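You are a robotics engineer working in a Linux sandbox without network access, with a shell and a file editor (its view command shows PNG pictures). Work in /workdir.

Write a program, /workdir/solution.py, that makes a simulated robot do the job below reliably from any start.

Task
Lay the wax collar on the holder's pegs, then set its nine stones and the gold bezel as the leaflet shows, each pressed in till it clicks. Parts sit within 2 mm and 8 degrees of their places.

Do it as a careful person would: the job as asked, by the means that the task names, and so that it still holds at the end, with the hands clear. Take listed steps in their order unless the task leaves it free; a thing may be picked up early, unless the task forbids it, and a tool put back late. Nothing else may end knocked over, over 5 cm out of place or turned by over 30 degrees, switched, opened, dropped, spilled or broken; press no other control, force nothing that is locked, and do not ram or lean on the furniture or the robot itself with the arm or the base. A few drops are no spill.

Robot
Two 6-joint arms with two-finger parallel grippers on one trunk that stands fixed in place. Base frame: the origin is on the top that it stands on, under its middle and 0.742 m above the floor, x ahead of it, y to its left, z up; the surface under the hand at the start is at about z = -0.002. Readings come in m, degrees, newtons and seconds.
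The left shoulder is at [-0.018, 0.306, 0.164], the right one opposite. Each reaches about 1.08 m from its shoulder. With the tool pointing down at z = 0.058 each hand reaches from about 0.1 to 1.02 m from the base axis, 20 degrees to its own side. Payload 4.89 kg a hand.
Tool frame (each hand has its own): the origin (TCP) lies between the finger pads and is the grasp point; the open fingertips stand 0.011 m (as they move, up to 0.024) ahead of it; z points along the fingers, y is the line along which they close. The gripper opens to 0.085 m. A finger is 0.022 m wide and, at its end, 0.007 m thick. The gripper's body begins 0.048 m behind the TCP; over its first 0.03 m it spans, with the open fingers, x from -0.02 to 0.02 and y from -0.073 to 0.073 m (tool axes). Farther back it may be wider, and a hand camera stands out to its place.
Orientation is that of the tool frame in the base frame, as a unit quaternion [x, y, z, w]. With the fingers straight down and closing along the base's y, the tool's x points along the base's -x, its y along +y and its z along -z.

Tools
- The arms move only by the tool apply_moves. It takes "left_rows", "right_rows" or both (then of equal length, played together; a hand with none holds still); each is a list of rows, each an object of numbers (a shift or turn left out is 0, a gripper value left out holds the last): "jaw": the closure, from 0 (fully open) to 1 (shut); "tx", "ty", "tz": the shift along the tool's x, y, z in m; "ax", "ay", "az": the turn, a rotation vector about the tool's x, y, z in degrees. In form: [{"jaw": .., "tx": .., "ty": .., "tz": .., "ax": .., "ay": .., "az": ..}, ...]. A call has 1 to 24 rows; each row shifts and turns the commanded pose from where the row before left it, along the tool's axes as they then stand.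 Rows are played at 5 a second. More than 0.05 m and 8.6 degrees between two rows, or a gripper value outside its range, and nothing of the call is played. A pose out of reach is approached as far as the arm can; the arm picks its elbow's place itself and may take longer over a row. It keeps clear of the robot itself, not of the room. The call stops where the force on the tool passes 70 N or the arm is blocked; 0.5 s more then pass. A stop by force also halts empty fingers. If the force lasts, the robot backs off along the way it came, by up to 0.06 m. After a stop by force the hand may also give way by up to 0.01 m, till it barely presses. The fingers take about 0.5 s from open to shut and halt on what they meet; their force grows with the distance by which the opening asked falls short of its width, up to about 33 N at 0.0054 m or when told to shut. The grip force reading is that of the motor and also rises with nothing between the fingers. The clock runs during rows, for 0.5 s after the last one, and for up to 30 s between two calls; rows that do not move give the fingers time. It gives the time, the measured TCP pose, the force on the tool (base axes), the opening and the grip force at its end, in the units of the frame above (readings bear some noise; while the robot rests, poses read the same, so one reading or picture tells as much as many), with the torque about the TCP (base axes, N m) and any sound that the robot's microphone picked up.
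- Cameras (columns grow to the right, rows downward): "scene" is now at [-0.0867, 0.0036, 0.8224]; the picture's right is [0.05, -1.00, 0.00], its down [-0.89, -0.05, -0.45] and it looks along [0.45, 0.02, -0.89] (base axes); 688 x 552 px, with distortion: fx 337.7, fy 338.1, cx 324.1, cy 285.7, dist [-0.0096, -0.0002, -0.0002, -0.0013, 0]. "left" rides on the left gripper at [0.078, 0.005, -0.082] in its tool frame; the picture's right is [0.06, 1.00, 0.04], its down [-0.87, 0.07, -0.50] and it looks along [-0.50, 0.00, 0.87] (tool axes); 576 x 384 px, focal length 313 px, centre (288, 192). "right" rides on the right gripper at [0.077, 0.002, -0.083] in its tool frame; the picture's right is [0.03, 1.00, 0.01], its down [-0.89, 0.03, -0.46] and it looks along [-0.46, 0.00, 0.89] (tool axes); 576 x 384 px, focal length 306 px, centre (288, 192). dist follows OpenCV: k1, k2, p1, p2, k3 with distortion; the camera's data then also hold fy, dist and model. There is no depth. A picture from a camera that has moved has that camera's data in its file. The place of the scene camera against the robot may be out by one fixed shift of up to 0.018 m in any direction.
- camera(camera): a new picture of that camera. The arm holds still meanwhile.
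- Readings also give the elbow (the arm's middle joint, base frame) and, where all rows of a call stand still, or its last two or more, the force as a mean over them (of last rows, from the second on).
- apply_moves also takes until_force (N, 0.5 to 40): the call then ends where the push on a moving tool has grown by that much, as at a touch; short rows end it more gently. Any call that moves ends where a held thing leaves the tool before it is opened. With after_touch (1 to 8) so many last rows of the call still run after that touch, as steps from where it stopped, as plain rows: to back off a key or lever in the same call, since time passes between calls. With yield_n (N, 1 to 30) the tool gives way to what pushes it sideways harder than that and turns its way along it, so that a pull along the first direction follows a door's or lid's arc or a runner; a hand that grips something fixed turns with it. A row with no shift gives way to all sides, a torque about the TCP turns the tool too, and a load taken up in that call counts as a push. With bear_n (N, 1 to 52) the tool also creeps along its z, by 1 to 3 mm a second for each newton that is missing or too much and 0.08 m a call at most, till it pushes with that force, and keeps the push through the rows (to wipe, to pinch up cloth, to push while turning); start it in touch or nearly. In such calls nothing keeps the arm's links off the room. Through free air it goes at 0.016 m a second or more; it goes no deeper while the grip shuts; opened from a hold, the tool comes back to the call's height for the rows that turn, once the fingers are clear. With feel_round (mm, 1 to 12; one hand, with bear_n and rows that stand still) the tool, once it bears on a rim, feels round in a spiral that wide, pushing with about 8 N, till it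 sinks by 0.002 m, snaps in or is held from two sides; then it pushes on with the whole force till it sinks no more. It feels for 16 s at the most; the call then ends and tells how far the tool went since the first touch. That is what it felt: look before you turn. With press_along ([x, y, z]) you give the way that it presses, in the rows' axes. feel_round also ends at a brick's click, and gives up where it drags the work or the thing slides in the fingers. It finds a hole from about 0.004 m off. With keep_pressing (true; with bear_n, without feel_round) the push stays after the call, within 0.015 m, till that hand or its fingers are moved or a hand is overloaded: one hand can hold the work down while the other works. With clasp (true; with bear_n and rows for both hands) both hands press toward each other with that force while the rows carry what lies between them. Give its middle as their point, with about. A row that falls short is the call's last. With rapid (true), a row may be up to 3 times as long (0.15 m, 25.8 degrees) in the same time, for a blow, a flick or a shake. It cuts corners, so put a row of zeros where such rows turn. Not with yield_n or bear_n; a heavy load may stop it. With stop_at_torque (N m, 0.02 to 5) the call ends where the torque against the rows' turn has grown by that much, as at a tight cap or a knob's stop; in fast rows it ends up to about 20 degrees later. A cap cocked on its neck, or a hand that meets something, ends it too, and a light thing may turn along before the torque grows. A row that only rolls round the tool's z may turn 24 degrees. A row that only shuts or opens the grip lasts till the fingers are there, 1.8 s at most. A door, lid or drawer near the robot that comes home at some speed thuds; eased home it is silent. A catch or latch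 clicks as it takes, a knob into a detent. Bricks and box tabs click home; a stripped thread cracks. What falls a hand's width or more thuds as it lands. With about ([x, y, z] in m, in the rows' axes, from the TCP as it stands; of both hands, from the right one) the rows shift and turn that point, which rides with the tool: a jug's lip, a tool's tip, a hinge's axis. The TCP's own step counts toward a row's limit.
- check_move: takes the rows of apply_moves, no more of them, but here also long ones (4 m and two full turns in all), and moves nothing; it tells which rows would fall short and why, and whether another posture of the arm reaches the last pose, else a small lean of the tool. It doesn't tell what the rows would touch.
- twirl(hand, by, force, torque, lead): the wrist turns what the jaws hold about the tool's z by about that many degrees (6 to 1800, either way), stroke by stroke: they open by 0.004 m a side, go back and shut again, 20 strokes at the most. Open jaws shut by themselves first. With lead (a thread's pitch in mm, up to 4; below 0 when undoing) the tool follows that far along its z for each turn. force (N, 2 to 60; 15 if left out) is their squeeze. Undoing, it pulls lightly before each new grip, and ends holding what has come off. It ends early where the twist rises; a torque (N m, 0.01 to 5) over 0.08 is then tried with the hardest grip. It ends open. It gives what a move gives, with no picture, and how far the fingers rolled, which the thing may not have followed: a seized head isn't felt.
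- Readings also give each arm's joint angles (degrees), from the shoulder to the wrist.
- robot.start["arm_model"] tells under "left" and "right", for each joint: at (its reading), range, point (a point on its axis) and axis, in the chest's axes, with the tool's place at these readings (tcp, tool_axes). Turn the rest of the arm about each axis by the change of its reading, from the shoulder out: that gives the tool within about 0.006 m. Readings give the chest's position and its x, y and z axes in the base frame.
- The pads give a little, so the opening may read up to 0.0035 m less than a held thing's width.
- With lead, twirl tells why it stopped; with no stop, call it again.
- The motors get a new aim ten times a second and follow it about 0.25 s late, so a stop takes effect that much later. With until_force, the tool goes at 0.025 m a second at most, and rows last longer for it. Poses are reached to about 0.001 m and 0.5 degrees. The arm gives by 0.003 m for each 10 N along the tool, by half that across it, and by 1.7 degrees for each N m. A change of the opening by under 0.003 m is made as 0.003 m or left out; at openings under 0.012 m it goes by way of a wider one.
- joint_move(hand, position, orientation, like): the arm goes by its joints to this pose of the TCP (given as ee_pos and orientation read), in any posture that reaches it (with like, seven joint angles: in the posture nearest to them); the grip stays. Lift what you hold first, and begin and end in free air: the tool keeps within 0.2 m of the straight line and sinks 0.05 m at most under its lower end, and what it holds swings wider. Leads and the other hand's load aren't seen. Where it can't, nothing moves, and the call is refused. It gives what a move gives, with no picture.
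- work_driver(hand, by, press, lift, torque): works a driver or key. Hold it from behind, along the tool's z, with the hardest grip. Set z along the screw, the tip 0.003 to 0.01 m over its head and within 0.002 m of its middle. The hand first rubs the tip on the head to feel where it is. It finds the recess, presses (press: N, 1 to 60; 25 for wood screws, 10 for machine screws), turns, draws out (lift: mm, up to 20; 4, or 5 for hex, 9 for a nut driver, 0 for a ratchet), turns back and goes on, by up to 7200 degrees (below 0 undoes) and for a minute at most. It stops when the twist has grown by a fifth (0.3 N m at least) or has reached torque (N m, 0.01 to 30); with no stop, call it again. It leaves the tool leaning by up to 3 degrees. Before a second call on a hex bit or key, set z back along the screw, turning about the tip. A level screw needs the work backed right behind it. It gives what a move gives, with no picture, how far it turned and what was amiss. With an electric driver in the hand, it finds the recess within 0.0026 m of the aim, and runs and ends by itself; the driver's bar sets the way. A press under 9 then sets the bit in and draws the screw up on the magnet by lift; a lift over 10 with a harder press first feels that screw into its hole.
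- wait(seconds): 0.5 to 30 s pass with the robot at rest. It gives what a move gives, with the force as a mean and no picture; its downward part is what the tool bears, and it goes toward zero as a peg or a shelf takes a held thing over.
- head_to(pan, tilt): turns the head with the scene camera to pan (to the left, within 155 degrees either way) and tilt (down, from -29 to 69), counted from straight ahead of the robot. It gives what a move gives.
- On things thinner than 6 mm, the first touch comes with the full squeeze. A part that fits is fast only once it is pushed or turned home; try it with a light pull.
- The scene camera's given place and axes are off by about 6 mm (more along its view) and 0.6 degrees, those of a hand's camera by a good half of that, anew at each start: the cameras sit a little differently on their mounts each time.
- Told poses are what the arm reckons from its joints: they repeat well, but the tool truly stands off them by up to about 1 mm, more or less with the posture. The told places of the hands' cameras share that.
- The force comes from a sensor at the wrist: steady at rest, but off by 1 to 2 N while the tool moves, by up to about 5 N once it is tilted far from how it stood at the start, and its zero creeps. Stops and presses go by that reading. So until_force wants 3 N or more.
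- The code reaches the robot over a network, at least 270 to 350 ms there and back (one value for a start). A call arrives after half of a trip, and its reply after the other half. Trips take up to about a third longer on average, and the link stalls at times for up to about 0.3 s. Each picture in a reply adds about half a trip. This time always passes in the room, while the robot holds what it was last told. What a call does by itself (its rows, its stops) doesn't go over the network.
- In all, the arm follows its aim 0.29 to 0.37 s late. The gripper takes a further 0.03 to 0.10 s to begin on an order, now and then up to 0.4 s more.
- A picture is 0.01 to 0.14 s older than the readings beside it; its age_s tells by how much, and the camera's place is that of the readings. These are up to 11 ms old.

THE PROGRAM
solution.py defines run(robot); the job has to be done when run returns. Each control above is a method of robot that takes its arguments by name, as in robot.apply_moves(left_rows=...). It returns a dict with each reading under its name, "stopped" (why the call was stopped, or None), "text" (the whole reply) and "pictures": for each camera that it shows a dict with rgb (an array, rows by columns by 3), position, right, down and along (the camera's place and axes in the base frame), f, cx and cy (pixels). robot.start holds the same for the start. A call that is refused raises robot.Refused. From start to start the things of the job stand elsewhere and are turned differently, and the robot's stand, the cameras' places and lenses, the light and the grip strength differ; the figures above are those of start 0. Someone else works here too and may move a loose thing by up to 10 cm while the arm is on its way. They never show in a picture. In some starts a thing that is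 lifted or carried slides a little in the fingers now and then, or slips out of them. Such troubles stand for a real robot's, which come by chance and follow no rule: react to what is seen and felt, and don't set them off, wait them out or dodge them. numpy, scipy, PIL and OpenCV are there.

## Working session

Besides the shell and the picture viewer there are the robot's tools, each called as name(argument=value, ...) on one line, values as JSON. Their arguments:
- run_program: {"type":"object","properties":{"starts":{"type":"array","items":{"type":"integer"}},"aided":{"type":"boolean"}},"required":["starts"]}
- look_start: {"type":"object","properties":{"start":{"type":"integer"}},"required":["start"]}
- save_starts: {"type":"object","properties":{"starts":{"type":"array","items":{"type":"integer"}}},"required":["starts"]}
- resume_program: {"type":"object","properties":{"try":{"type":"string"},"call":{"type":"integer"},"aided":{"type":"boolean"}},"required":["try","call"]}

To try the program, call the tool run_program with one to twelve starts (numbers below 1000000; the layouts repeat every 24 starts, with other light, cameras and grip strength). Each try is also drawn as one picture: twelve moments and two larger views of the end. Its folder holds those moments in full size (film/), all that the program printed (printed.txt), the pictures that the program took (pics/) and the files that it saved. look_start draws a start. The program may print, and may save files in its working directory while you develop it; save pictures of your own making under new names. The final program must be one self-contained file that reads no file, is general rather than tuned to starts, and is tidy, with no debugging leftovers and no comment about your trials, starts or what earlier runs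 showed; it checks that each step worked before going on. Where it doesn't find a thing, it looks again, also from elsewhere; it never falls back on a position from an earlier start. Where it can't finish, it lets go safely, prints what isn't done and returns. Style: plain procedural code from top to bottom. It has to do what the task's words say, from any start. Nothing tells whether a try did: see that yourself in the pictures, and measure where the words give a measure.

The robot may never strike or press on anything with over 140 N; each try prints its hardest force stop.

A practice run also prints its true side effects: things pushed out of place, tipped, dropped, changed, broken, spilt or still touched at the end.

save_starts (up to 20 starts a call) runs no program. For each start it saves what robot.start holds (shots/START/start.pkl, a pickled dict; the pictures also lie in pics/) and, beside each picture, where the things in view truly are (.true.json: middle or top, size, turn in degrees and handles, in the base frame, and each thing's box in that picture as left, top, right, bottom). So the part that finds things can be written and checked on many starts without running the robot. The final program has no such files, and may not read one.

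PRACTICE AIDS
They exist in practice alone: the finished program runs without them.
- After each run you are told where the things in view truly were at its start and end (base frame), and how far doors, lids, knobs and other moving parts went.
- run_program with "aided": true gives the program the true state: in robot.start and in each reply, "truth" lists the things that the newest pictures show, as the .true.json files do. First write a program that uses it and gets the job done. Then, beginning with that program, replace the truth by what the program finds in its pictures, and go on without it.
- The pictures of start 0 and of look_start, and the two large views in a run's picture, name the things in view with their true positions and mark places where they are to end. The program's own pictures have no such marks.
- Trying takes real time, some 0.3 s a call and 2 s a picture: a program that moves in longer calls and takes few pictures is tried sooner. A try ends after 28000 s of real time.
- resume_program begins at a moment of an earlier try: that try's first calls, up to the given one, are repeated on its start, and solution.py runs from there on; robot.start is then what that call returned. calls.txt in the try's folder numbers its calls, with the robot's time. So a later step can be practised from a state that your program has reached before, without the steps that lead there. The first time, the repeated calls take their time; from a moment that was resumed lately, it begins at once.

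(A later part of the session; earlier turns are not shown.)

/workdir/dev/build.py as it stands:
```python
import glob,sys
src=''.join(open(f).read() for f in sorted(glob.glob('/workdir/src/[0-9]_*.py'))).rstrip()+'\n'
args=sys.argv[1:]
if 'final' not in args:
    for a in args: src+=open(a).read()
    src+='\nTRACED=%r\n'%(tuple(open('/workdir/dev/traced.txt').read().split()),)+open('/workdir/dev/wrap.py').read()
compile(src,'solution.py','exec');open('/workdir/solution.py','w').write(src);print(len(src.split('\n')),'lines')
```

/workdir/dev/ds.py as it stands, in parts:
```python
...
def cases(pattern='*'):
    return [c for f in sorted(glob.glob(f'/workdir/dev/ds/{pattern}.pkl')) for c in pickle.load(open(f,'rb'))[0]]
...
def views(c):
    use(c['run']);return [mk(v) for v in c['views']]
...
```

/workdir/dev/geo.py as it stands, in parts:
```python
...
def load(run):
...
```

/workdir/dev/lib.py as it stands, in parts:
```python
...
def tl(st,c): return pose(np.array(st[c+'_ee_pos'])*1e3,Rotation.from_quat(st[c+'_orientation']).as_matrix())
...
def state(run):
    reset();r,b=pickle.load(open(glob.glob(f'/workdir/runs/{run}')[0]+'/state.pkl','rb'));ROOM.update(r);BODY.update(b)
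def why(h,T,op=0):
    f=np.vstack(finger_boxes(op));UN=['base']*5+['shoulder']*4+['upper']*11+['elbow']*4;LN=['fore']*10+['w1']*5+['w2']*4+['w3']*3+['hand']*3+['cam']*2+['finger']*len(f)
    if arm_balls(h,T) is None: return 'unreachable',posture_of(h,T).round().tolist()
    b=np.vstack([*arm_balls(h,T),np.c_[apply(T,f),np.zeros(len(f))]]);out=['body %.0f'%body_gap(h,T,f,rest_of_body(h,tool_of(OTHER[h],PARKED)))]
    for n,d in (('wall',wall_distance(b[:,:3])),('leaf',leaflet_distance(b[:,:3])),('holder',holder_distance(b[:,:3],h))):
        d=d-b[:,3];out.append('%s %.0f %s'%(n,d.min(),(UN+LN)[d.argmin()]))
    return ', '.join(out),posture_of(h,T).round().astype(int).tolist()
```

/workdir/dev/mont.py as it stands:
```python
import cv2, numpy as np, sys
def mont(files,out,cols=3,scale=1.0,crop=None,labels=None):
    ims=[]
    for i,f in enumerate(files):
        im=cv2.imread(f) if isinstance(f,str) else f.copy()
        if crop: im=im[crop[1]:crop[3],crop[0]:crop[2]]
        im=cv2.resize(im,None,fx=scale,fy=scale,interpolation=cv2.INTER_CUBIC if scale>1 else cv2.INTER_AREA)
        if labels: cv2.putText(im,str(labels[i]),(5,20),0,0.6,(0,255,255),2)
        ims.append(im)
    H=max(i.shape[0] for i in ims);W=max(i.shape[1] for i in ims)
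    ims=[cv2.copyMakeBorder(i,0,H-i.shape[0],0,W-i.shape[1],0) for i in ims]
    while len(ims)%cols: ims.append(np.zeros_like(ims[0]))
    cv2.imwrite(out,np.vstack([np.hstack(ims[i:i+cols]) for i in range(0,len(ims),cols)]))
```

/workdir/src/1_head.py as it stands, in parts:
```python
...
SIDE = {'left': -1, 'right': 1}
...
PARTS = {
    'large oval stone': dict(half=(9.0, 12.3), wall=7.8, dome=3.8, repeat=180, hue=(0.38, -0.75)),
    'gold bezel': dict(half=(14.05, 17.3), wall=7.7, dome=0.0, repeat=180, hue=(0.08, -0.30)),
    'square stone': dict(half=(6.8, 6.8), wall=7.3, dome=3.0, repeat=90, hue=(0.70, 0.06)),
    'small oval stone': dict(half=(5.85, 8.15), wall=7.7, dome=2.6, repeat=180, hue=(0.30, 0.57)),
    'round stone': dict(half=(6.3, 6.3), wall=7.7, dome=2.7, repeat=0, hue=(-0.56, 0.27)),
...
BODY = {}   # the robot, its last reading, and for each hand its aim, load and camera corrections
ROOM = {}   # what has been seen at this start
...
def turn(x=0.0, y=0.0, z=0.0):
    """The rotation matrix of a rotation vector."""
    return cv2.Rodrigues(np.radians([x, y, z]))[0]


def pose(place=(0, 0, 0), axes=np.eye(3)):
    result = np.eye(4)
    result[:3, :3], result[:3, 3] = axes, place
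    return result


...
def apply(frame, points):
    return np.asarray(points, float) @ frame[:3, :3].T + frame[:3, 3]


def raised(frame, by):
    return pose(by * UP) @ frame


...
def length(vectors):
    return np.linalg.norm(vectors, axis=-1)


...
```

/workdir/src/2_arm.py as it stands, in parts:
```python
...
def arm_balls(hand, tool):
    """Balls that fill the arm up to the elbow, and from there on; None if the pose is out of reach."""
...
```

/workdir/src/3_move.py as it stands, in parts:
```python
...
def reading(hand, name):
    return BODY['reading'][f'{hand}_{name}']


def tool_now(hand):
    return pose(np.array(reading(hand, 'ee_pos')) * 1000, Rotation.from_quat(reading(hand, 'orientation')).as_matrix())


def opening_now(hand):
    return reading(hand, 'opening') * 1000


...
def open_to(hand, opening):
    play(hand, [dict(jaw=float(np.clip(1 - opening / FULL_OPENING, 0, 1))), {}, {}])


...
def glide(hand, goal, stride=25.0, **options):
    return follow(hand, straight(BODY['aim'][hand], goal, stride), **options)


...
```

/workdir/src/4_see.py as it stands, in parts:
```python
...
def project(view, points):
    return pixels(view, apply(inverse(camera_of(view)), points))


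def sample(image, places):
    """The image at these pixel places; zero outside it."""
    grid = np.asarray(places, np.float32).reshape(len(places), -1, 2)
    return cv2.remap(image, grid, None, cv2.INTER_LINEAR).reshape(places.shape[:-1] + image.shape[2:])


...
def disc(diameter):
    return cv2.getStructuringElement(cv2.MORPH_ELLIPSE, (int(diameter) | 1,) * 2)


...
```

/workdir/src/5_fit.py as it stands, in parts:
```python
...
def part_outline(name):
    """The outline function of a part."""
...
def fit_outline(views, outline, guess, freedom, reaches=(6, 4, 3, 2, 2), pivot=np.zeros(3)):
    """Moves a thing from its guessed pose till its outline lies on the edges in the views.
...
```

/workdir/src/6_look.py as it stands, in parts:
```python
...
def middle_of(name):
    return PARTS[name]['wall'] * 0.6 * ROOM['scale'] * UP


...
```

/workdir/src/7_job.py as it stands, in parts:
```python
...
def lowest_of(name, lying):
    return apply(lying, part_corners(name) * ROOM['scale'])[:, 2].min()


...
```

View /workdir/view/a.png

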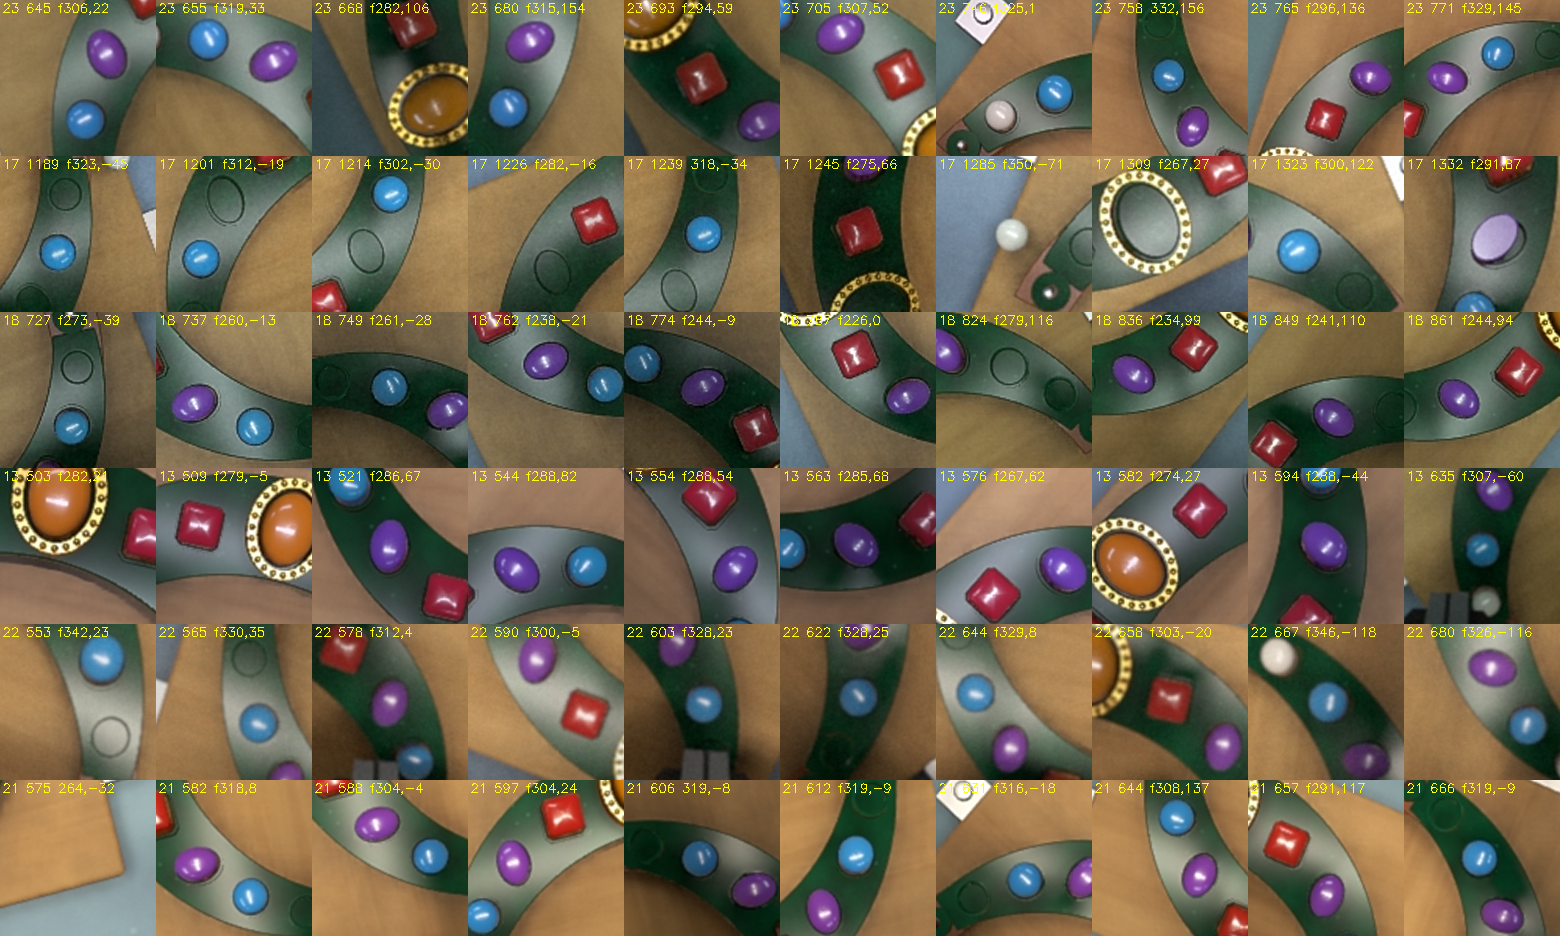

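```bash
cd /workdir/dev && python drops.py '01*' '02*' '034*' | cut -c1-170
```

```text
024_start0 412 small round stone -68.80 from [ 429. -120.   52.] at [ 315. -128.   89.] row 7  of 24 None ([0.376, -0.115, 0.003], 0)
024_start1 241 small oval stone 37.45 from [ 109. -128.   51.] at [146. -84.  88.] row 5  of 13 None ([0.107, -0.129, 0.003], 0)
027_start0 207 large oval stone 0.00 from [184.  13.  52.] at [237.  14.  89.] row 6  of 11 None ([0.203, 0.012, 0.004], 0)
027_start0 524 round stone 53.70 from [ 185. -296.   50.] at [303. -40.  88.] row 24 of 24 None ([0.236, -0.052, 0.005], 90)
027_start0 549 round stone 53.70 from [ 418. -244.   51.] at [ 454. -150.  349.] row 19 of 24 thud ([0.444, -0.177, 0.005], 90)
028_start14 151 gold bezel 0.00 from [544. -77.  49.] at [237.   0.  88.] row 19 of 24 None ([0.126, -0.102, 0.0], 0)
028_start4 130 large oval stone 0.00 from [ 455. -352.   45.] at [360.  -7.  82.] row 24 of 24 None ([0.362, 0.128, 0.016], 180)
034_start13 258 gold bezel 0.00 from [269.  12.  57.] at [269.  12.  70.] row 3  of 6 None ([0.27, 0.013, 0.03], 0)
034_start13 1173 small round stone -68.80 from [270.  13.  57.] at [270.  12.  71.] row 3  of 6 None ([0.331, -0.072, 0.031], 0)
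034_start16 197 gold bezel 0.00 from [262.  14.  60.] at [262.  15.  63.] row 3  of 3 pop ([0.262, 0.015, 0.052], 0)
034_start16 283 gold bezel 0.00 from [263.  15.  60.] at [262.  15.  73.] row 3  of 6 None ([0.262, 0.013, 0.033], 0)
034_start18 177 gold bezel 0.00 from [229. -56.  67.] at [339.  91.  88.] row 8  of 13 None ([0.302, 0.053, 0.02], 0)
034_start18 214 gold bezel 0.00 from [227.  46.  63.] at [227.  46.  63.] row 9  of 9 None ([0.228, 0.047, 0.036], 0)
034_start18 322 small oval stone 37.45 from [115. 107.  51.] at [144.  87.  88.] row 6  of 24 None ([0.128, 0.1, 0.004], 0)
034_start18 495 round stone -53.70 from [346.  60.  52.] at [363.  90.  88.] row 13 of 24 None ([0.358, 0.074, 0.004], 180)
034_start21 224 gold bezel 0.00 from [ 262. -328.   55.] at [ 302. -201.   87.] row 8  of 19 None ([0.292, -0.249, 0.007], 0)
034_start21 252 gold bezel 0.00 from [ 293. -250.   56.] at [ 314. -135.   87.] row 7  of 19 None ([0.254, -0.208, 0.007], 0)
034_start21 275 gold bezel 0.00 from [ 255. -208.   56.] at [ 264. -184.   87.] row 4  of 19 None ([0.254, -0.207, 0.007], 0)
034_start22 270 gold bezel 0.00 from [300. -51.  58.] at [300. -51.  71.] row 3  of 6 None ([0.301, -0.051, 0.03], 0)
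034_start23 536 small round stone 68.80 from [ 371. -166.   34.] at [ 371. -166.   33.] row 3  of 3 None ([0.385, -0.181, 0.01], 0)
034_start23 553 small round stone 68.80 from [ 384. -181.   34.] at [ 385. -182.   39.] row 3  of 3 None ([0.39, -0.184, 0.01], 0)
034_start23 570 small round stone 68.80 from [ 390. -184.   33.] at [ 392. -185.   39.] row 2  of 3 None ([0.393, -0.186, 0.01], 0)
034_start23 1012 small round stone -68.80 from [316. 141.  60.] at [318. 141.  85.] row 6  of 6 None ([0.34, 0.005, 0.036], 0)
034_start4 128 large oval stone 0.00 from [ 455. -352.   45.] at [382. -34.  82.] row 23 of 24 None ([0.402, -0.066, -0.002], 0)
034_start5 155 large oval stone 0.00 from [383. -67.  53.] at [331.   2.  90.] row 6  of 12 thud None
034_start5 229 gold bezel 0.00 from [ 424. -139.   51.] at [345. -11.  90.] row 10 of 17 None None
```

```bash
cd /workdir/dev && cat > p1.py <<'EOF'
from ds import *
from multiprocessing import Pool
def glint(v,name,P,k=0.7):
    part=PARTS[name];s=ROOM['scale']
    g=np.linspace(-k,k,21);q=np.array([(x*part['half'][0],y*part['half'][1],part['wall']+part['dome']*0.8) for x in g for y in g if x*x+y*y<=k*k+1e-6])*s
    rgb=v['rgb']*BODY['gains'][v['hand']]
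    w=cv2.GaussianBlur(rgb.min(axis=2),(0,0),0.7);th=cv2.morphologyEx(w,cv2.MORPH_TOPHAT,disc(7))
    uv=project(v,apply(P,q));return sample(th,uv).max()/np.median(sample(rgb.max(axis=2),uv))
def one(c):
    V=views(c)[:2];name=c['name'];place=c['spot'];repeat,outline=PARTS[name]['repeat'],part_outline(name)
    def fit(yaw,tilt,leeway):
        guess=pose(place,turn(z=yaw)@turn(y=tilt))@pose(-middle_of(name))
        return fit_outline(V,outline,guess,(3,3,4,leeway,leeway,30*bool(repeat)),(8,6,4,3,2,2),middle_of(name))
    R=[max((fit(yaw,t,0) for yaw in range(0,repeat or 1,30)),key=lambda r:r['match']) for t in (0,180)]
    return c['run'][:4]+c['run'][9:],c['n'],name,c['true']['tilt'],round(R[0]['match'],2),round(R[1]['match'],2),[round(float(glint(v,name,R[0]['pose'])),2) for v in V],round(lowest_of(name,R[0]['pose'])-c['true']['foot_top_z'][0]*1e3,1)
if __name__=='__main__':
    cv2.setNumThreads(1)
    C=[c for c in cases() if c['fitted'] and c['dist']<8 and 'bezel' not in c['name'] and len(c['views'])>1 and not 3<c['true']['tilt']<165 and not(c['run']=='034_start19' and c['n']>1060)]
    R=Pool(2).map(one,C,chunksize=20);pickle.dump(R,open('p1.pkl','wb'))
    print(len(R))
    for r in R:
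        if r[3]>90: print('INV',*r)
    for r in R:
        if r[3]<90 and (r[4]-r[5]<0.01 or max(r[6])<.12): print('UP',*r)
EOF
export OMP_NUM_THREADS=1 OPENBLAS_NUM_THREADS=1; time python p1.py | cut -c1-100
```

```text
319
INV 034_16 470 round stone 180 0.88 0.88 [0.79, 0.08] 1.4
INV 034_16 503 round stone 180 0.69 0.71 [0.14, 0.1] 2.0
INV 034_16 524 round stone 180 0.8 0.8 [0.06, 0.02] 0.7
INV 034_16 558 round stone 180 0.8 0.82 [0.11, 0.09] 2.2
INV 034_16 597 round stone 180 0.73 0.76 [0.14, 0.07] 2.6
INV 034_17 137 large oval stone 180 0.83 0.85 [0.05, 0.04] 3.0
INV 034_17 173 large oval stone 180 0.61 0.66 [0.02, 0.03] 3.7
INV 034_17 197 large oval stone 180 0.88 0.9 [0.02, 0.03] 1.5
INV 034_17 231 large oval stone 180 0.72 0.73 [0.07, 0.11] 4.5
INV 034_17 252 large oval stone 180 0.81 0.84 [0.02, 0.02] 3.0
INV 034_17 289 large oval stone 180 0.63 0.66 [0.01, 0.03] 3.1
INV 034_17 313 large oval stone 180 0.7 0.74 [0.01, 0.03] 3.4
INV 034_17 370 large oval stone 180 0.65 0.65 [0.07, 0.09] 4.7
INV 034_17 900 small oval stone 180 0.5 0.53 [0.07, 0.19] -12.2
INV 034_17 958 small oval stone 180 0.83 0.85 [0.07, 0.04] 2.2
INV 034_17 992 small oval stone 180 0.88 0.86 [0.09, 0.07] 2.9
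INV 034_17 1026 small oval stone 180 0.91 0.91 [0.1, 0.07] 3.3
INV 034_17 1060 small oval stone 180 0.86 0.87 [0.1, 0.06] 3.2
INV 034_18 496 round stone 180 0.71 0.73 [0.04, 0.03] 1.6
INV 034_18 566 round stone 180 0.82 0.84 [0.02, 0.06] 0.9
INV 034_18 588 round stone 180 0.91 0.92 [0.03, 0.03] 1.3
INV 034_18 622 round stone 180 0.76 0.78 [0.1, 0.19] 1.8
INV 034_18 644 round stone 180 0.74 0.74 [0.05, 0.06] 1.1
INV 034_18 680 round stone 180 0.74 0.75 [0.15, 0.13] 2.7
INV 034_18 1577 small round stone 171 0.78 0.8 [0.03, 0.08] 3.3
INV 034_18 1599 small round stone 180 0.65 0.66 [0.05, 0.11] 0.4
INV 034_19 164 large oval stone 180 0.73 0.77 [0.03, 0.01] 3.0
INV 034_19 750 round stone 180 0.75 0.76 [0.04, 0.01] 1.1
INV 034_19 801 round stone 180 0.87 0.89 [0.02, 0.01] 1.5
INV 034_19 834 round stone 180 0.67 0.68 [0.03, 0.18] 3.1
INV 034_19 886 round stone 180 0.68 0.69 [0.05, 0.13] 3.1
INV 034_19 966 round stone 180 0.31 0.32 [0.04, 0.4] -10.1
INV 034_19 1009 round stone 180 0.84 0.86 [0.04, 0.02] 1.4
INV 034_19 1044 round stone 176 0.75 0.73 [0.03, 0.06] 2.8
INV 034_19 1060 round stone 180 0.26 0.72 [0.05, 0.33] 0.3
INV 034_4 393 small oval stone 180 0.76 0.76 [0.03, 0.03] 1.5
INV 034_4 479 small oval stone 180 0.71 0.72 [0.06, 0.03] 1.7
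INV 034_4 511 small oval stone 180 0.76 0.77 [0.06, 0.04] 2.5
INV 034_4 573 small oval stone 180 0.77 0.78 [0.04, 0.09] 2.3
INV 034_4 635 small oval stone 180 0.84 0.87 [0.06, 0.04] 2.1
UP 027_0 113 large oval stone 0 0.89 0.91 [0.61, 0.7] 1.3
UP 027_0 320 square stone 0 0.95 0.96 [0.8, 0.87] 0.4
UP 027_0 345 square stone 0 0.88 0.88 [0.88, 0.28] 0.5
UP 027_0 361 square stone 0 0.93 0.94 [0.78, 1.09] 0.4
UP 027_0 377 square stone 0 0.98 0.98 [0.82, 1.02] 0.4
UP 027_0 393 small oval stone 0 0.95 0.96 [0.77, 0.89] 0.3
UP 027_0 424 small oval stone 0 0.95 0.95 [0.84, 0.77] 0.6
UP 027_0 474 small oval stone 0 0.94 0.94 [0.86, 0.5] -0.1
UP 027_0 499 round stone 0 0.92 0.93 [0.58, 0.86] 0.4
UP 027_0 531 round stone 0 0.87 0.88 [0.61, 0.89] 0.3
UP 027_0 670 small round stone 0 0.94 0.95 [0.2, 0.21] 0.2
UP 027_11 107 large oval stone 0 0.93 0.93 [0.61, 0.84] -0.9
UP 027_11 211 small oval stone 0 0.96 0.97 [0.83, 0.91] -0.1
UP 027_11 236 small oval stone 0 0.98 0.98 [0.68, 1.07] 0.1
UP 027_11 286 round stone 0 0.96 0.96 [0.7, 0.58] 0.2
UP 027_11 311 round stone 0 0.88 0.89 [0.63, 0.75] -0.3
UP 027_11 336 small round stone 0 0.82 0.82 [0.18, 0.34] -0.7
UP 027_11 364 small round stone 0 0.85 0.85 [0.28, 0.28] -0.6
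UP 027_15 111 large oval stone 0 0.9 0.93 [0.63, 1.27] -0.5
UP 027_15 170 square stone 0 0.94 0.93 [0.84, 0.88] 0.0
UP 027_15 216 small oval stone 0 0.93 0.94 [0.87, 1.06] 0.2
UP 027_15 288 round stone 0 0.97 0.98 [0.64, 0.65] 0.3
UP 027_15 312 round stone 0 0.96 0.96 [0.63, 0.76] 0.0
UP 027_15 337 small round stone 0 0.98 0.98 [0.29, 0.3] 0.4
UP 027_2 222 large oval stone 0 0.87 0.88 [0.81, 0.7] -2.0
UP 027_2 274 square stone 0 0.93 0.93 [0.95, 0.42] -0.6
UP 027_2 299 square stone 0 0.95 0.95 [0.81, 0.72] -0.0
UP 027_2 327 small oval stone 0 0.94 0.94 [1.04, 0.91] -0.1
UP 027_2 352 small oval stone 0 0.96 0.97 [1.07, 1.09] 0.2
UP 027_2 376 round stone 0 0.94 0.94 [0.85, 0.74] 0.1
UP 027_2 400 round stone 0 0.91 0.92 [0.52, 0.69] 0.7
UP 027_2 425 small round stone 0 0.93 0.94 [0.22, 0.43] 0.4
UP 027_3 111 large oval stone 0 0.9 0.92 [0.61, 0.72] -0.0
UP 027_3 163 square stone 0 0.84 0.84 [0.45, 0.21] -0.2
UP 027_3 213 small oval stone 0 0.92 0.93 [0.89, 0.92] -0.2
UP 027_3 238 small oval stone 0 0.96 0.96 [0.57, 0.66] 0.0
UP 027_3 263 small oval stone 0 0.92 0.92 [1.06, 1.03] 0.2
UP 027_3 312 round stone 0 0.94 0.95 [0.68, 0.67] 0.4
UP 027_3 337 small round stone 0 0.88 0.89 [0.29, 0.38] 0.3
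UP 027_3 362 small round stone 0 0.86 0.86 [0.11, 0.17] 0.4
UP 027_3 386 small round stone 0 0.77 0.77 [0.07, 0.33] 0.1
UP 027_7 110 large oval stone 0 0.84 0.84 [0.92, 0.88] -0.6
UP 027_7 134 large oval stone 0 0.88 0.88 [1.25, 1.22] -1.1
UP 027_7 182 square stone 0 0.99 0.99 [1.11, 0.79] -0.3
UP 027_7 205 square stone 0 0.92 0.92 [0.88, 1.1] -0.2
UP 027_7 224 square stone 0 0.97 0.97 [0.78, 1.1] 0.2
UP 027_7 248 square stone 0 0.92 0.92 [1.11, 1.51] -0.2
UP 027_7 272 small oval stone 0 0.94 0.95 [0.79, 1.32] -0.1
UP 027_7 296 small oval stone 0 0.92 0.93 [0.76, 1.02] -0.6
UP 027_7 320 round stone 0 0.94 0.95 [0.81, 0.71] -0.4
UP 027_7 343 round stone 0 0.97 0.97 [0.77, 0.88] -0.4
UP 027_7 367 small round stone 0 0.93 0.93 [0.02, 0.3] -0.7
UP 028_0 111 large oval stone 0 0.91 0.93 [0.59, 0.75] 1.8
UP 028_10 134 large oval stone 0 0.95 0.95 [0.71, 0.85] -0.2
UP 028_10 235 small oval stone 0 0.89 0.9 [0.6, 0.77] -0.1
UP 028_10 263 small oval stone 0 0.96 0.96 [0.59, 0.81] 0.4
UP 028_10 287 round stone 0 0.9 0.9 [0.54, 0.78] 0.0
UP 028_10 312 round stone 0 0.85 0.86 [0.51, 0.67] -0.2
UP 028_12 114 large oval stone 0 0.95 0.95 [0.51, 0.9] 0.5
UP 028_12 169 square stone 0 0.96 0.96 [0.99, 0.74] -0.4
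UP 028_12 212 square stone 0 0.97 0.97 [0.83, 1.16] 0.2
UP 028_12 235 small oval stone 0 0.98 0.99 [0.91, 1.22] -0.6
UP 028_12 259 small oval stone 0 0.91 0.91 [1.17, 1.11] -0.7
UP 028_12 284 small oval stone 0 0.96 0.96 [1.28, 1.4] -0.5
UP 028_12 310 round stone 0 0.75 0.75 [0.71, 0.94] -0.6
UP 028_12 335 round stone 0 0.95 0.95 [0.78, 0.87] -0.5
UP 028_12 386 small round stone 0 0.98 0.98 [0.04, 0.44] 0.1
UP 028_13 110 large oval stone 0 0.89 0.91 [0.66, 0.46] -0.7
UP 028_13 175 square stone 0 0.91 0.92 [1.07, 0.51] -0.5
UP 028_13 200 square stone 0 0.97 0.97 [0.9, 0.77] -0.4
UP 028_13 224 small oval stone 0 0.93 0.93 [0.88, 0.85] 0.0
UP 028_13 248 small oval stone 0 0.92 0.93 [0.9, 0.84] -0.4
UP 028_13 274 round stone 0 0.92 0.92 [0.74, 0.7] -1.0
UP 028_13 299 round stone 0 0.97 0.97 [0.65, 0.67] -0.0
UP 028_14 105 large oval stone 0 0.97 0.98 [0.64, 0.67] 1.0
UP 028_14 209 square stone 0 0.98 0.99 [0.81, 0.4] 1.0
UP 028_14 257 small oval stone 0 0.98 0.98 [1.09, 0.89] 0.4
UP 028_14 282 small oval stone 0 0.98 0.99 [0.82, 0.84] 0.4
UP 028_14 307 round stone 0 0.92 0.93 [0.82, 0.59] -0.1
UP 028_14 332 round stone 0 0.93 0.94 [0.65, 0.62] 0.2
UP 028_14 357 small round stone 0 0.99 0.99 [0.21, 0.28] 1.0
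UP 028_22 112 large oval stone 0 0.95 0.95 [0.48, 0.77] 0.7
UP 028_4 113 large oval stone 0 0.87 0.88 [0.7, 0.6] -0.2
UP 028_6 114 large oval stone 0 0.91 0.91 [0.51, 0.89] 0.8
UP 028_6 195 square stone 0 0.88 0.88 [0.89, 0.95] -0.0
UP 028_6 219 small oval stone 0 0.92 0.92 [0.65, 0.84] -0.3
UP 028_6 241 small oval stone 0 0.92 0.93 [0.67, 0.62] 0.3
UP 028_6 265 small oval stone 0 0.97 0.97 [0.98, 0.67] -0.9
UP 028_6 337 round stone 0 0.93 0.93 [0.54, 0.7] -0.7
UP 028_6 363 round stone 0 0.9 0.9 [0.63, 0.73] 0.1
UP 028_6 387 small round stone 0 0.97 0.97 [0.3, 0.28] 0.5
UP 028_6 411 small round stone 0 0.91 0.91 [0.14, 0.21] -0.8
UP 028_8 106 large oval stone 0 0.94 0.95 [0.85, 0.76] -0.3
UP 028_8 154 square stone 0 0.97 0.97 [0.8, 0.62] -0.2
UP 028_8 178 square stone 0 0.98 0.98 [0.65, 0.8] 0.4
UP 028_8 203 small oval stone 0 0.96 0.96 [0.9, 0.98] -0.4
UP 028_8 228 small oval stone 0 0.94 0.95 [0.58, 0.76] -0.5
UP 028_8 253 round stone 0 0.97 0.97 [0.56, 0.62] 1.1
UP 028_8 279 round stone 0 0.93 0.94 [0.62, 0.6] -0.5
UP 028_8 329 small round stone 0 0.98 0.98 [0.14, 0.18] 0.5
UP 028_8 375 small round stone 0 0.92 0.92 [0.07, 0.25] -0.1
UP 034_13 110 large oval stone 0 0.89 0.91 [0.74, 0.43] -0.4
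UP 034_13 259 square stone 0 0.91 0.92 [1.08, 0.45] -0.3
UP 034_13 285 square stone 0 0.95 0.95 [0.77, 0.79] -0.4
UP 034_13 310 square stone 0 0.96 0.96 [0.82, 0.39] -0.3
UP 034_13 336 small oval stone 0 0.96 0.96 [0.69, 0.98] -1.2
UP 034_13 362 small oval stone 0 0.91 0.91 [0.85, 0.57] -0.8
UP 034_13 388 round stone 0 0.92 0.92 [0.76, 0.72] -0.5
UP 034_13 414 round stone 0 0.97 0.97 [0.59, 0.64] -0.3
UP 034_13 439 small round stone 0 0.94 0.93 [0.24, 0.37] -0.6
UP 034_13 461 small round stone 0 0.88 0.88 [0.23, 0.37] -0.2
UP 034_13 484 small round stone 0 0.85 0.85 [0.29, 0.4] 0.3
UP 034_16 113 large oval stone 0 0.95 0.95 [0.44, 0.94] -1.0
UP 034_16 291 square stone 0 0.97 0.97 [0.68, 0.75] -0.4
UP 034_16 342 square stone 0 0.97 0.97 [0.62, 0.8] 0.6
UP 034_16 366 small oval stone 0 0.96 0.97 [0.77, 1.0] -0.5
UP 034_16 391 small oval stone 0 0.98 0.98 [0.85, 0.8] -0.2
UP 034_16 418 small oval stone 0 0.97 0.97 [1.08, 1.07] -0.6
UP 034_16 444 round stone 0 0.94 0.94 [0.95, 0.85] -0.9
UP 034_16 652 round stone 0 0.86 0.86 [0.67, 1.09] -0.1
UP 034_16 678 round stone 0 0.87 0.88 [0.55, 0.87] -0.9
UP 034_16 704 round stone 0 0.98 0.98 [0.69, 0.94] 0.2
UP 034_16 727 small round stone 0 0.94 0.94 [0.18, 0.15] -0.4
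UP 034_17 112 large oval stone 0 0.94 0.93 [0.57, 0.76] 0.2
UP 034_17 1094 round stone 0 0.97 0.97 [0.61, 0.67] 0.0
UP 034_17 1119 round stone 0 0.95 0.96 [0.59, 0.72] 0.5
UP 034_17 1144 round stone 0 0.96 0.97 [0.82, 0.89] -0.5
UP 034_17 1168 small round stone 0 0.9 0.91 [0.15, 0.14] -0.2
UP 034_17 1285 small round stone 0 0.91 0.91 [0.12, 0.22] -0.1
UP 034_18 110 large oval stone 0 0.92 0.93 [0.61, 0.57] -0.1
UP 034_18 260 square stone 0 0.97 0.98 [1.25, 1.13] 0.7
UP 034_18 304 small oval stone 0 0.93 0.94 [0.82, 0.85] -0.1
UP 034_18 323 small oval stone 0 0.87 0.88 [0.86, 1.0] 0.0
UP 034_18 348 small oval stone 0 0.97 0.97 [0.66, 0.79] -0.2
UP 034_18 376 small oval stone 0 0.95 0.95 [0.69, 0.72] -0.7
UP 034_18 400 round stone 0 0.95 0.96 [0.68, 0.75] -0.4
UP 034_18 426 round stone 0 0.86 0.87 [0.75, 0.7] -0.4
UP 034_18 451 round stone 0 0.95 0.96 [0.68, 0.96] 0.3
UP 034_18 708 small round stone 0 0.95 0.95 [0.28, 0.31] 0.6
UP 034_18 1481 small round stone 0 0.96 0.96 [0.41, 0.22] -0.1
UP 034_19 109 large oval stone 0 0.92 0.93 [0.52, 0.63] -0.5
UP 034_19 218 large oval stone 0 0.91 0.93 [0.5, 0.75] -0.9
UP 034_19 374 square stone 0 0.91 0.93 [0.64, 0.04] -0.3
UP 034_19 424 square stone 0 0.82 0.81 [0.67, 0.63] -0.5
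UP 034_19 465 square stone 0 0.79 0.79 [0.9, 0.08] -1.0
UP 034_19 580 small oval stone 0 0.93 0.93 [0.59, 0.73] -1.0
UP 034_19 606 small oval stone 0 0.94 0.95 [0.69, 0.77] 0.5
UP 034_19 632 round stone 0 0.93 0.93 [0.55, 0.61] -1.0
UP 034_19 652 round stone 0 0.95 0.96 [0.44, 0.56] 0.9
UP 034_19 676 round stone 0 0.94 0.94 [0.46, 0.6] -0.6
UP 034_21 139 large oval stone 0 0.8 0.8 [0.62, 0.74] -1.1
UP 034_21 158 large oval stone 0 0.65 0.65 [0.4, 0.74] 0.5
UP 034_21 179 large oval stone 0 0.92 0.92 [0.83, 0.52] -1.3
UP 034_21 309 square stone 0 0.92 0.93 [0.47, 0.69] 0.2
UP 034_21 333 square stone 0 0.91 0.92 [0.58, 0.8] -0.6
UP 034_21 358 square stone 0 0.87 0.89 [0.58, 0.6] -0.0
UP 034_21 384 square stone 0 0.84 0.85 [0.59, 0.32] -0.4
UP 034_21 409 square stone 0 0.95 0.95 [0.78, 1.0] 0.1
UP 034_21 434 small oval stone 0 0.95 0.96 [0.72, 0.71] -0.2
UP 034_21 461 small oval stone 0 0.95 0.95 [0.58, 0.77] -0.4
UP 034_21 487 round stone 0 0.91 0.93 [0.56, 0.78] -0.2
UP 034_21 530 round stone 0 0.97 0.97 [0.55, 0.7] -0.0
UP 034_21 819 small round stone 0 0.94 0.93 [0.12, 0.21] 0.6
UP 034_21 849 small round stone 0 0.94 0.93 [0.12, 0.23] 0.4
UP 034_21 879 small round stone 0 0.94 0.93 [0.12, 0.21] 0.7
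UP 034_21 999 small round stone 0 0.94 0.93 [0.12, 0.23] 0.4
UP 034_22 110 large oval stone 0 0.91 0.92 [0.49, 0.96] 0.6
UP 034_22 278 square stone 0 0.87 0.9 [0.54, 0.35] 0.4
UP 034_22 302 square stone 0 0.92 0.92 [1.05, 1.62] 1.0
UP 034_22 367 small oval stone 0 0.93 0.93 [0.53, 1.21] 1.1
UP 034_22 392 small oval stone 0 0.88 0.88 [0.78, 0.62] 0.8
UP 034_22 420 round stone 0 0.85 0.86 [0.57, 0.62] -0.0
UP 034_22 447 round stone 0 0.9 0.9 [0.42, 0.5] 0.3
UP 034_22 468 round stone 0 0.73 0.74 [0.64, 0.55] 0.6
UP 034_22 482 round stone 0 0.83 0.83 [0.51, 0.58] 0.4
UP 034_22 507 small round stone 0 0.93 0.93 [0.36, 0.26] 1.1
UP 034_23 108 large oval stone 0 0.87 0.87 [0.68, 0.9] -0.3
UP 034_23 139 large oval stone 0 0.97 0.97 [0.65, 0.63] 0.3
UP 034_23 222 square stone 0 0.92 0.92 [1.14, 0.29] 0.0
UP 034_23 271 square stone 0 0.95 0.95 [1.02, 0.27] -0.2
UP 034_23 297 small oval stone 0 0.92 0.92 [0.56, 0.95] -0.3
UP 034_23 320 small oval stone 0 0.93 0.94 [0.76, 0.64] -2.0
UP 034_23 346 small oval stone 0 0.94 0.94 [0.88, 0.8] 0.9
UP 034_23 371 small oval stone 0 0.48 0.96 [0.69, 1.02] -10.9
UP 034_23 377 small oval stone 0 0.97 0.97 [0.73, 0.79] -0.3
UP 034_23 398 small oval stone 0 0.96 0.96 [0.63, 0.52] -0.3
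UP 034_23 453 round stone 0 0.94 0.94 [0.55, 0.54] 0.8
UP 034_23 478 round stone 0 0.93 0.94 [0.53, 0.68] -0.3
UP 034_23 498 round stone 0 0.82 0.82 [0.53, 0.77] -0.3
UP 034_23 522 small round stone 0 0.97 0.98 [0.15, 0.33] 0.7
UP 034_23 620 small round stone 0 0.95 0.95 [0.2, 0.19] 0.8
UP 034_4 111 large oval stone 0 0.87 0.89 [0.66, 0.62] 0.0
UP 034_4 208 square stone 0 0.61 0.65 [0.63, 0.36] -7.5
UP 034_4 261 square stone 0 0.65 0.66 [0.58, 0.53] -8.2
UP 034_4 267 square stone 0 0.65 0.66 [0.67, 0.5] -8.1
UP 034_4 273 square stone 0 0.64 0.65 [0.66, 0.52] -8.2
UP 034_4 279 square stone 0 0.66 0.66 [0.56, 0.54] -8.6
UP 034_4 285 square stone 0 0.64 0.65 [0.59, 0.48] -8.6
UP 034_4 291 square stone 0 0.64 0.65 [0.62, 0.58] -8.3
UP 034_4 297 square stone 0 0.65 0.65 [0.6, 0.5] -8.3
UP 034_4 303 square stone 0 0.65 0.66 [0.66, 0.52] -8.4
UP 034_4 309 square stone 0 0.64 0.64 [0.59, 0.53] -7.8
UP 034_4 321 square stone 0 0.65 0.66 [0.61, 0.48] -8.2
UP 034_4 333 square stone 0 0.65 0.65 [0.59, 0.54] -8.9
UP 034_4 339 square stone 0 0.66 0.67 [0.57, 0.5] -8.5
UP 034_4 345 small oval stone 0 0.97 0.98 [1.1, 1.04] 1.3
UP 034_4 824 small oval stone 0 0.83 0.85 [0.85, 1.23] -0.7
UP 034_4 847 small oval stone 0 0.86 0.88 [0.86, 1.38] -0.0
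UP 034_4 873 round stone 0 0.87 0.88 [0.97, 0.82] -0.2
UP 034_4 972 round stone 0 0.88 0.89 [0.79, 0.87] -0.0
real	0m30.475s
user	0m56.459s
sys	0m2.063s
```

```bash
cd /workdir/runs; s(){ awk -v a=$2 -v b=$3 '$1>=a && $1<=b' $1/trace.txt | grep -v "fit_outline\|look_at\|spot_parts" | cut -c1-215; echo; }; s 034_start17 420 430; s 034_start17 460 463; s 034_start17 822 824; s 034_start17 1664 1667; s 034_start19 1050 1059;  s 034_start23 529 537
```

```text
 421   fit_part((view view view) gold bezel [276.8, 32.3, 34.66]) -> {pose:<276.8 32.7 31.7 y98.2 t0.0> scale:1.05 match:0.70}
 421  take_part(right gold bezel <276.8 32.7 31.7 y98.2 t0.0> view) -> None
 421   open_to(right 36.56) -> None | <271.9 25.3 124.4 y-83.3 t20.1> F[0.4, 1.2, 0.2] op36.8 g0.1  
 422   travel(right <276.8 32.7 81.3 y8.2 t0.0>) -> True | <276.0 32.2 80.9 y8.3 t0.0> F[-0.4, 0.5, 0.1] op36.8 g0.0  
 425   glide(right <276.3 32.5 68.2 y7.4 t0.0> 8.00) -> True | <276.0 32.1 68.2 y7.3 t0.1> F[-0.1, 0.5, 0.2] op36.8 g0.0  
 426   lower_until_touch(right <276.3 32.5 59.2 y7.4 t0.0> 10) -> -4.19
 426    glide(right <276.3 32.5 49.2 y7.4 t0.0> 1.50 until_force=3) -> False | <276.3 32.5 55.0 y7.3 t0.1> F[0.2, 0.5, 0.6] op36.8 g0.5  nd): the force on the tool changed by as much as
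 427   glide(right <276.3 32.5 60.2 y7.4 t0.0> 5.00) -> True | <276.3 32.5 59.8 y7.3 t0.1> F[0.1, 0.5, -0.2] op36.8 g0.1  
 428   open_to(right 0) -> None | <276.2 33.9 63.9 y7.3 t0.1> F[-3.4, -2.2, 10.9] op0.0 g42.3  d): the force on the tool passed its limit at 74
 429   open_to(right 6.00) -> None | <276.1 34.3 64.1 y7.3 t0.0> F[0.2, 0.3, 0.8] op6.0 g0.1  
 430   glide(right <276.3 32.5 90.1 y7.4 t0.0> 8.00) -> True | <276.0 34.0 94.0 y7.3 t0.0> F[0.1, 0.1, -0.5] op6.0 g0.1  

 461   lower_until_touch(right <272.8 34.1 61.4 y-83.8 t0.0> 3) -> 0.50
 461    glide(right <272.8 34.1 58.4 y-83.8 t0.0> 1.50 until_force=3) -> False | <272.9 34.2 61.9 y-83.9 t0.3> F[0.3, 0.1, 0.8] op28.8 g0.0  d): the force on the tool changed by as much as 
 462   push(right (36 43 50 57)) -> None | <272.1 34.3 60.7 y-83.8 t0.6> F[0.1, 0.4, 0.2] op29.3 g0.1 snap d): the force on the tool passed its limit at 76

 822    glide(left <397.5 189.2 31.9 y-170.4 t60.0>) -> True | <397.6 189.4 32.2 y-170.2 t60.0> F[1.5, -1.9, 0.7] op17.6 g52.7  
 823   lower_until_touch(left <397.5 189.2 19.9 y-170.4 t60.0> 5) -> 24.46
 823    glide(left <397.5 189.2 14.9 y-170.4 t60.0> 1.50 until_force=3) -> False | <397.8 188.4 44.4 y-170.2 t60.2> F[1.2, -0.8, 0.4] op17.6 g52.7  ): the arm was blocked (forearm on something out
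 824   open_to(left 25.60) -> None | <397.7 188.4 44.5 y-170.3 t60.2> F[1.2, -1.1, 0.3] op26.0 g0.0  

1664   lower_until_touch(left <286.0 89.2 60.1 y30.0 t0.0> 10) -> -3.62
1664    glide(left <286.0 89.2 50.1 y30.0 t0.0> 1.50 until_force=3) -> False | <286.1 88.8 56.5 y29.9 t0.2> F[0.6, 0.0, 0.5] op18.1 g0.1  d): the force on the tool changed by as much as 
1665   glide(left <286.0 89.2 61.2 y30.0 t0.0> 5.00) -> True | <286.0 88.8 61.5 y29.9 t0.2> F[0.5, 0.0, 0.0] op18.1 g0.1  
1666   open_to(left 0) -> None | <286.3 88.8 64.0 y29.9 t0.0> F[1.3, 1.1, 5.3] op0.0 g42.9  ): the force on the tool passed its limit at 116
1667   open_to(left 6.00) -> None | <285.4 90.0 65.3 y29.9 t0.2> F[0.7, 0.1, 0.3] op6.0 g0.0  

1050   fit_part((view view) round stone [269.13, 76.2, 31.43]) -> {pose:<271.9 76.4 28.8 y-0.0 t0.0> scale:1.03 match:0.75}
1050  take_part(left round stone <271.9 76.4 28.8 y-0.0 t0.0> view) -> None
1050   open_to(left 19.92) -> None | <275.5 81.2 133.3 y40.5 t25.0> F[1.3, 0.6, 0.7] op20.1 g0.0  
1051   travel(left <271.9 76.4 79.2 y-45.0 t0.0>) -> True | <272.4 75.6 79.5 y-45.0 t0.1> F[1.0, 0.8, 0.8] op20.1 g0.0  
1054   glide(left <272.0 76.6 66.1 y-45.0 t0.0> 8.00) -> True | <271.9 77.5 66.1 y-45.0 t0.1> F[0.6, 1.1, 0.4] op20.1 g0.0  
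1055   lower_until_touch(left <272.0 76.6 57.1 y-45.0 t0.0> 10) -> -2.95
1055    glide(left <272.0 76.6 47.1 y-45.0 t0.0> 1.50 until_force=3) -> False | <271.9 77.2 54.2 y-45.0 t0.1> F[0.9, 0.6, 1.2] op20.1 g0.1  d): the force on the tool changed by as much as 
1056   glide(left <272.0 76.6 58.9 y-45.0 t0.0> 5.00) -> True | <271.8 77.4 59.0 y-45.0 t0.1> F[0.7, 0.1, 0.2] op20.1 g0.0  
1057   open_to(left 0) -> None | <272.5 77.5 60.6 y-45.0 t0.3> F[0.3, 0.0, 3.3] op9.1 g0.7  ): the force on the tool passed its limit at 70 
1058   open_to(left 15.10) -> None | <272.5 77.8 60.5 y-45.0 t0.3> F[0.7, 0.6, 0.7] op15.2 g0.1  
1059   glide(left <271.8 77.0 88.9 y-45.0 t0.0> 8.00) -> True | <272.4 77.9 90.3 y-45.0 t0.3> F[0.7, 0.7, 0.3] op15.2 g0.1  

 529   fit_part((view view) small round stone [370.0, -167.0, 7.41]) -> {pose:<370.6 -166.5 5.7 y-0.0 t0.0> scale:0.99 match:0.97}
 529  take_part(left small round stone <370.6 -166.5 5.7 y-0.0 t0.0> view) -> None
 529   open_to(left 17.70) -> None | <383.4 -157.9 100.3 y31.4 t25.1> F[-0.5, 1.4, 0.1] op18.0 g0.0  
 530   travel(left <370.6 -166.5 56.1 y45.0 t0.0>) -> True | <370.8 -166.6 56.2 y45.0 t0.1> F[0.0, 1.0, -0.5] op18.0 g0.1  
 533   glide(left <370.6 -166.5 43.2 y45.0 t0.0> 8.00) -> True | <371.1 -166.4 42.5 y45.0 t0.1> F[0.0, 0.6, -0.4] op18.0 g0.0  
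 534   lower_until_touch(left <370.6 -166.5 34.2 y45.0 t0.0> 10) -> -5.38
 534    glide(left <370.6 -166.5 24.2 y45.0 t0.0> 1.50 until_force=3) -> False | <370.8 -166.2 28.8 y45.0 t0.1> F[0.4, 0.7, -0.4] op18.0 g0.1  d): the force on the tool changed by as much as 
 535   glide(left <370.6 -166.5 33.5 y45.0 t0.0> 5.00) -> True | <370.6 -166.4 33.8 y45.0 t0.1> F[0.3, 1.1, -1.4] op18.0 g0.1  
 536   open_to(left 0) -> None | <370.6 -166.3 33.4 y45.0 t0.1> F[-0.1, 1.2, -0.9] op0.0 g67.6  ): the held thing left the tool; the commanded p
 537   open_to(left 6.00) -> None | <370.5 -166.3 33.4 y45.0 t0.2> F[0.1, 1.2, -1.1] op6.0 g0.1  
```

```bash
cd /workdir/dev; cat > t9.py <<'EOF'
from lib import *
state('034_start17');L=pickle.load(open('../runs/034_start17/log.pkl','rb'))
T=tl(L[822][2],'left');print(L[823][2]['stopped'],why('left',T),L[822][2]['left_joint angles'],L[822][2]['left_elbow']);print(arm_balls('left',T)[1][[9,10,14,18]])
state('034_start13');L=pickle.load(open('../runs/034_start13/log.pkl','rb'))
r=[l for l in L if l[0]=='apply_moves'][-1][2];T=tl(r,'left');print(T[:3,3],why('left',T),r['left_joint angles'],why('right',tl(r,'right')))
print([(i,l[0],str(l[2]['text'] if isinstance(l[2],dict) else l[2])[:200]) for i,l in enumerate(L) if i>len(L)-3])
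EOF
python t9.py; grep -n "False\|None$" ../runs/034_start13/trace.txt | awk '$2>1400' | head -8 | cut -c1-200; sed -n 1,3p ../runs/034_start23/calls.txt | cut -c1-150; wc -l ../runs/034_start23/calls.txt;  python - <<'EOF'
import pickle
L=pickle.load(open('/workdir/runs/034_start23/log.pkl','rb'));print(L[535][2]['clock'],len(L))
EOF
sed -n 533,538p ../runs/034_start23/calls.txt | cut -c1-100
```

```text
stopped in row 5 (left hand): the arm was blocked (forearm on something outside); the commanded pose is now the measured one ('body 45, wall 167 base, leaf 56 finger, holder 16 hand', [37, 408, 32, -50, -39, -152]) [36.9, 47.3, 0.0, 149.4, 246.6, 128.9, -151.9] [0.3061, 0.227, 0.4518]
[[215.8  294.42  76.82  38.  ]
 [223.6  304.82  76.82  40.  ]
 [139.61 192.81  76.82  40.  ]
 [191.09 154.2  153.36  40.  ]]
[ 686.7 -178.4  156.8] ('body 155, wall 32 finger, leaf 14 cam, holder 269 upper', [38, 862, 157, -10, -11, 47]) [37.9, 51.6, 0.0, 46.5, 108.4, 101.1, 46.9] ('body 61, wall 542 w1, leaf 435 base, holder 304 base', [55, 261, 700, 0, 0, 55])
[(1452, 'apply_moves', 'clock: 2803.1\nleft_ee_pos: [0.6867, -0.1784, 0.1568]\nleft_orientation: [-0.086, 0.988, 0.011, 0.131]\nleft_ft_force: [1.1, 0.3, -0.1]\nleft_mean force: [1.32, 0.52, -0.57]\nleft_wrist_torque: [-0.06, 0.1'), (1453, 'camera', 'taken')]
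1097:1034  take_part(right small round stone <305.1 -58.9 30.0 y-11.1 t36.6> view) -> None
1103:1040  check_sighting(small round stone [307.26, -60.78, 33.86]) -> None
1111:1048  check_sighting(small round stone [306.0, -60.0, 30.75]) -> None
1125:1063  check_sighting(small round stone [307.0, -62.0, 30.75]) -> None
1133:1069  check_sighting(small round stone [308.0, -62.0, 30.75]) -> None
1140:1075  check_sighting(small round stone [274.0, -20.0, 30.75]) -> None
1154:1088  check_sighting(small round stone [373.88, -72.97, 0.59]) -> None
1206:1144    glide(right <305.3 -59.1 45.2 y136.1 t20.0> 1.50 until_force=3) -> False | <305.4 -59.2 51.8 y136.0 t20.2> F[1.8, -0.3, 1.3] op18.0 g0.5  nd): the force on the tool changed by as much as
1 1.8 s apply_moves
2 3.8 s apply_moves
3 4.2 s check_move
1826 ../runs/034_start23/calls.txt
1027.1 1827
533 1022.0 s apply_moves
534 1025.5 s apply_moves
535 1027.1 s apply_moves
536 1028.5 s apply_moves
537 1030.3 s apply_moves
538 1032.5 s apply_moves
```

```bash
cd /workdir/dev; cat > x7.py <<'EOF'
def run(robot):
    BODY.update(robot=robot, reading=robot.start, sounds=[], load=[]); h = 'left'
    BODY['aim'] = {k: tool_now(k) for k in SIDE}
    T0 = tool_now(h); at = T0[:3, 3].copy(); z0 = at[2]
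    def stone():
        t = min((t for t in robot.camera(camera=h)['truth'] if t['name'] == 'small round stone'), key=lambda t: length((np.array(t['centre']) * 1e3 - at)[:2]))
        return np.array(t['centre']) * 1e3, t['tilt']
    for k, (mode, dz) in enumerate([('two', 0), ('one', -1), ('one', 0)] * 3 + [('two', 1), ('one', 1)] * 2):
        if k:
            open_to(h, 18); glide(h, pose((*at[:2], z0 + 20), T0[:3, :3])); glide(h, pose((*at[:2], z0 - 3), T0[:3, :3]), 5.0); glide(h, pose((*at[:2], z0 + dz), T0[:3, :3]), 5.0)
        z = tool_now(h)[2, 3]; mid = ''
        if mode == 'two':
            open_to(h, 9.2); mid = (round(opening_now(h), 1), reading(h, 'gripper_force'))
        open_to(h, 0); res = (round(opening_now(h), 1), reading(h, 'gripper_force'), bool(BODY['reading']['stopped']))
        open_to(h, 18); glide(h, raised(tool_now(h), 25))
        p, tilt = stone(); print(mode, round(z, 1), mid, res, (p - at)[:2].round(), p[2], tilt); at = p
        if tilt > 5 or p[2] < 8: break
EOF
python build.py x7.py
```

```text
1532 lines
```

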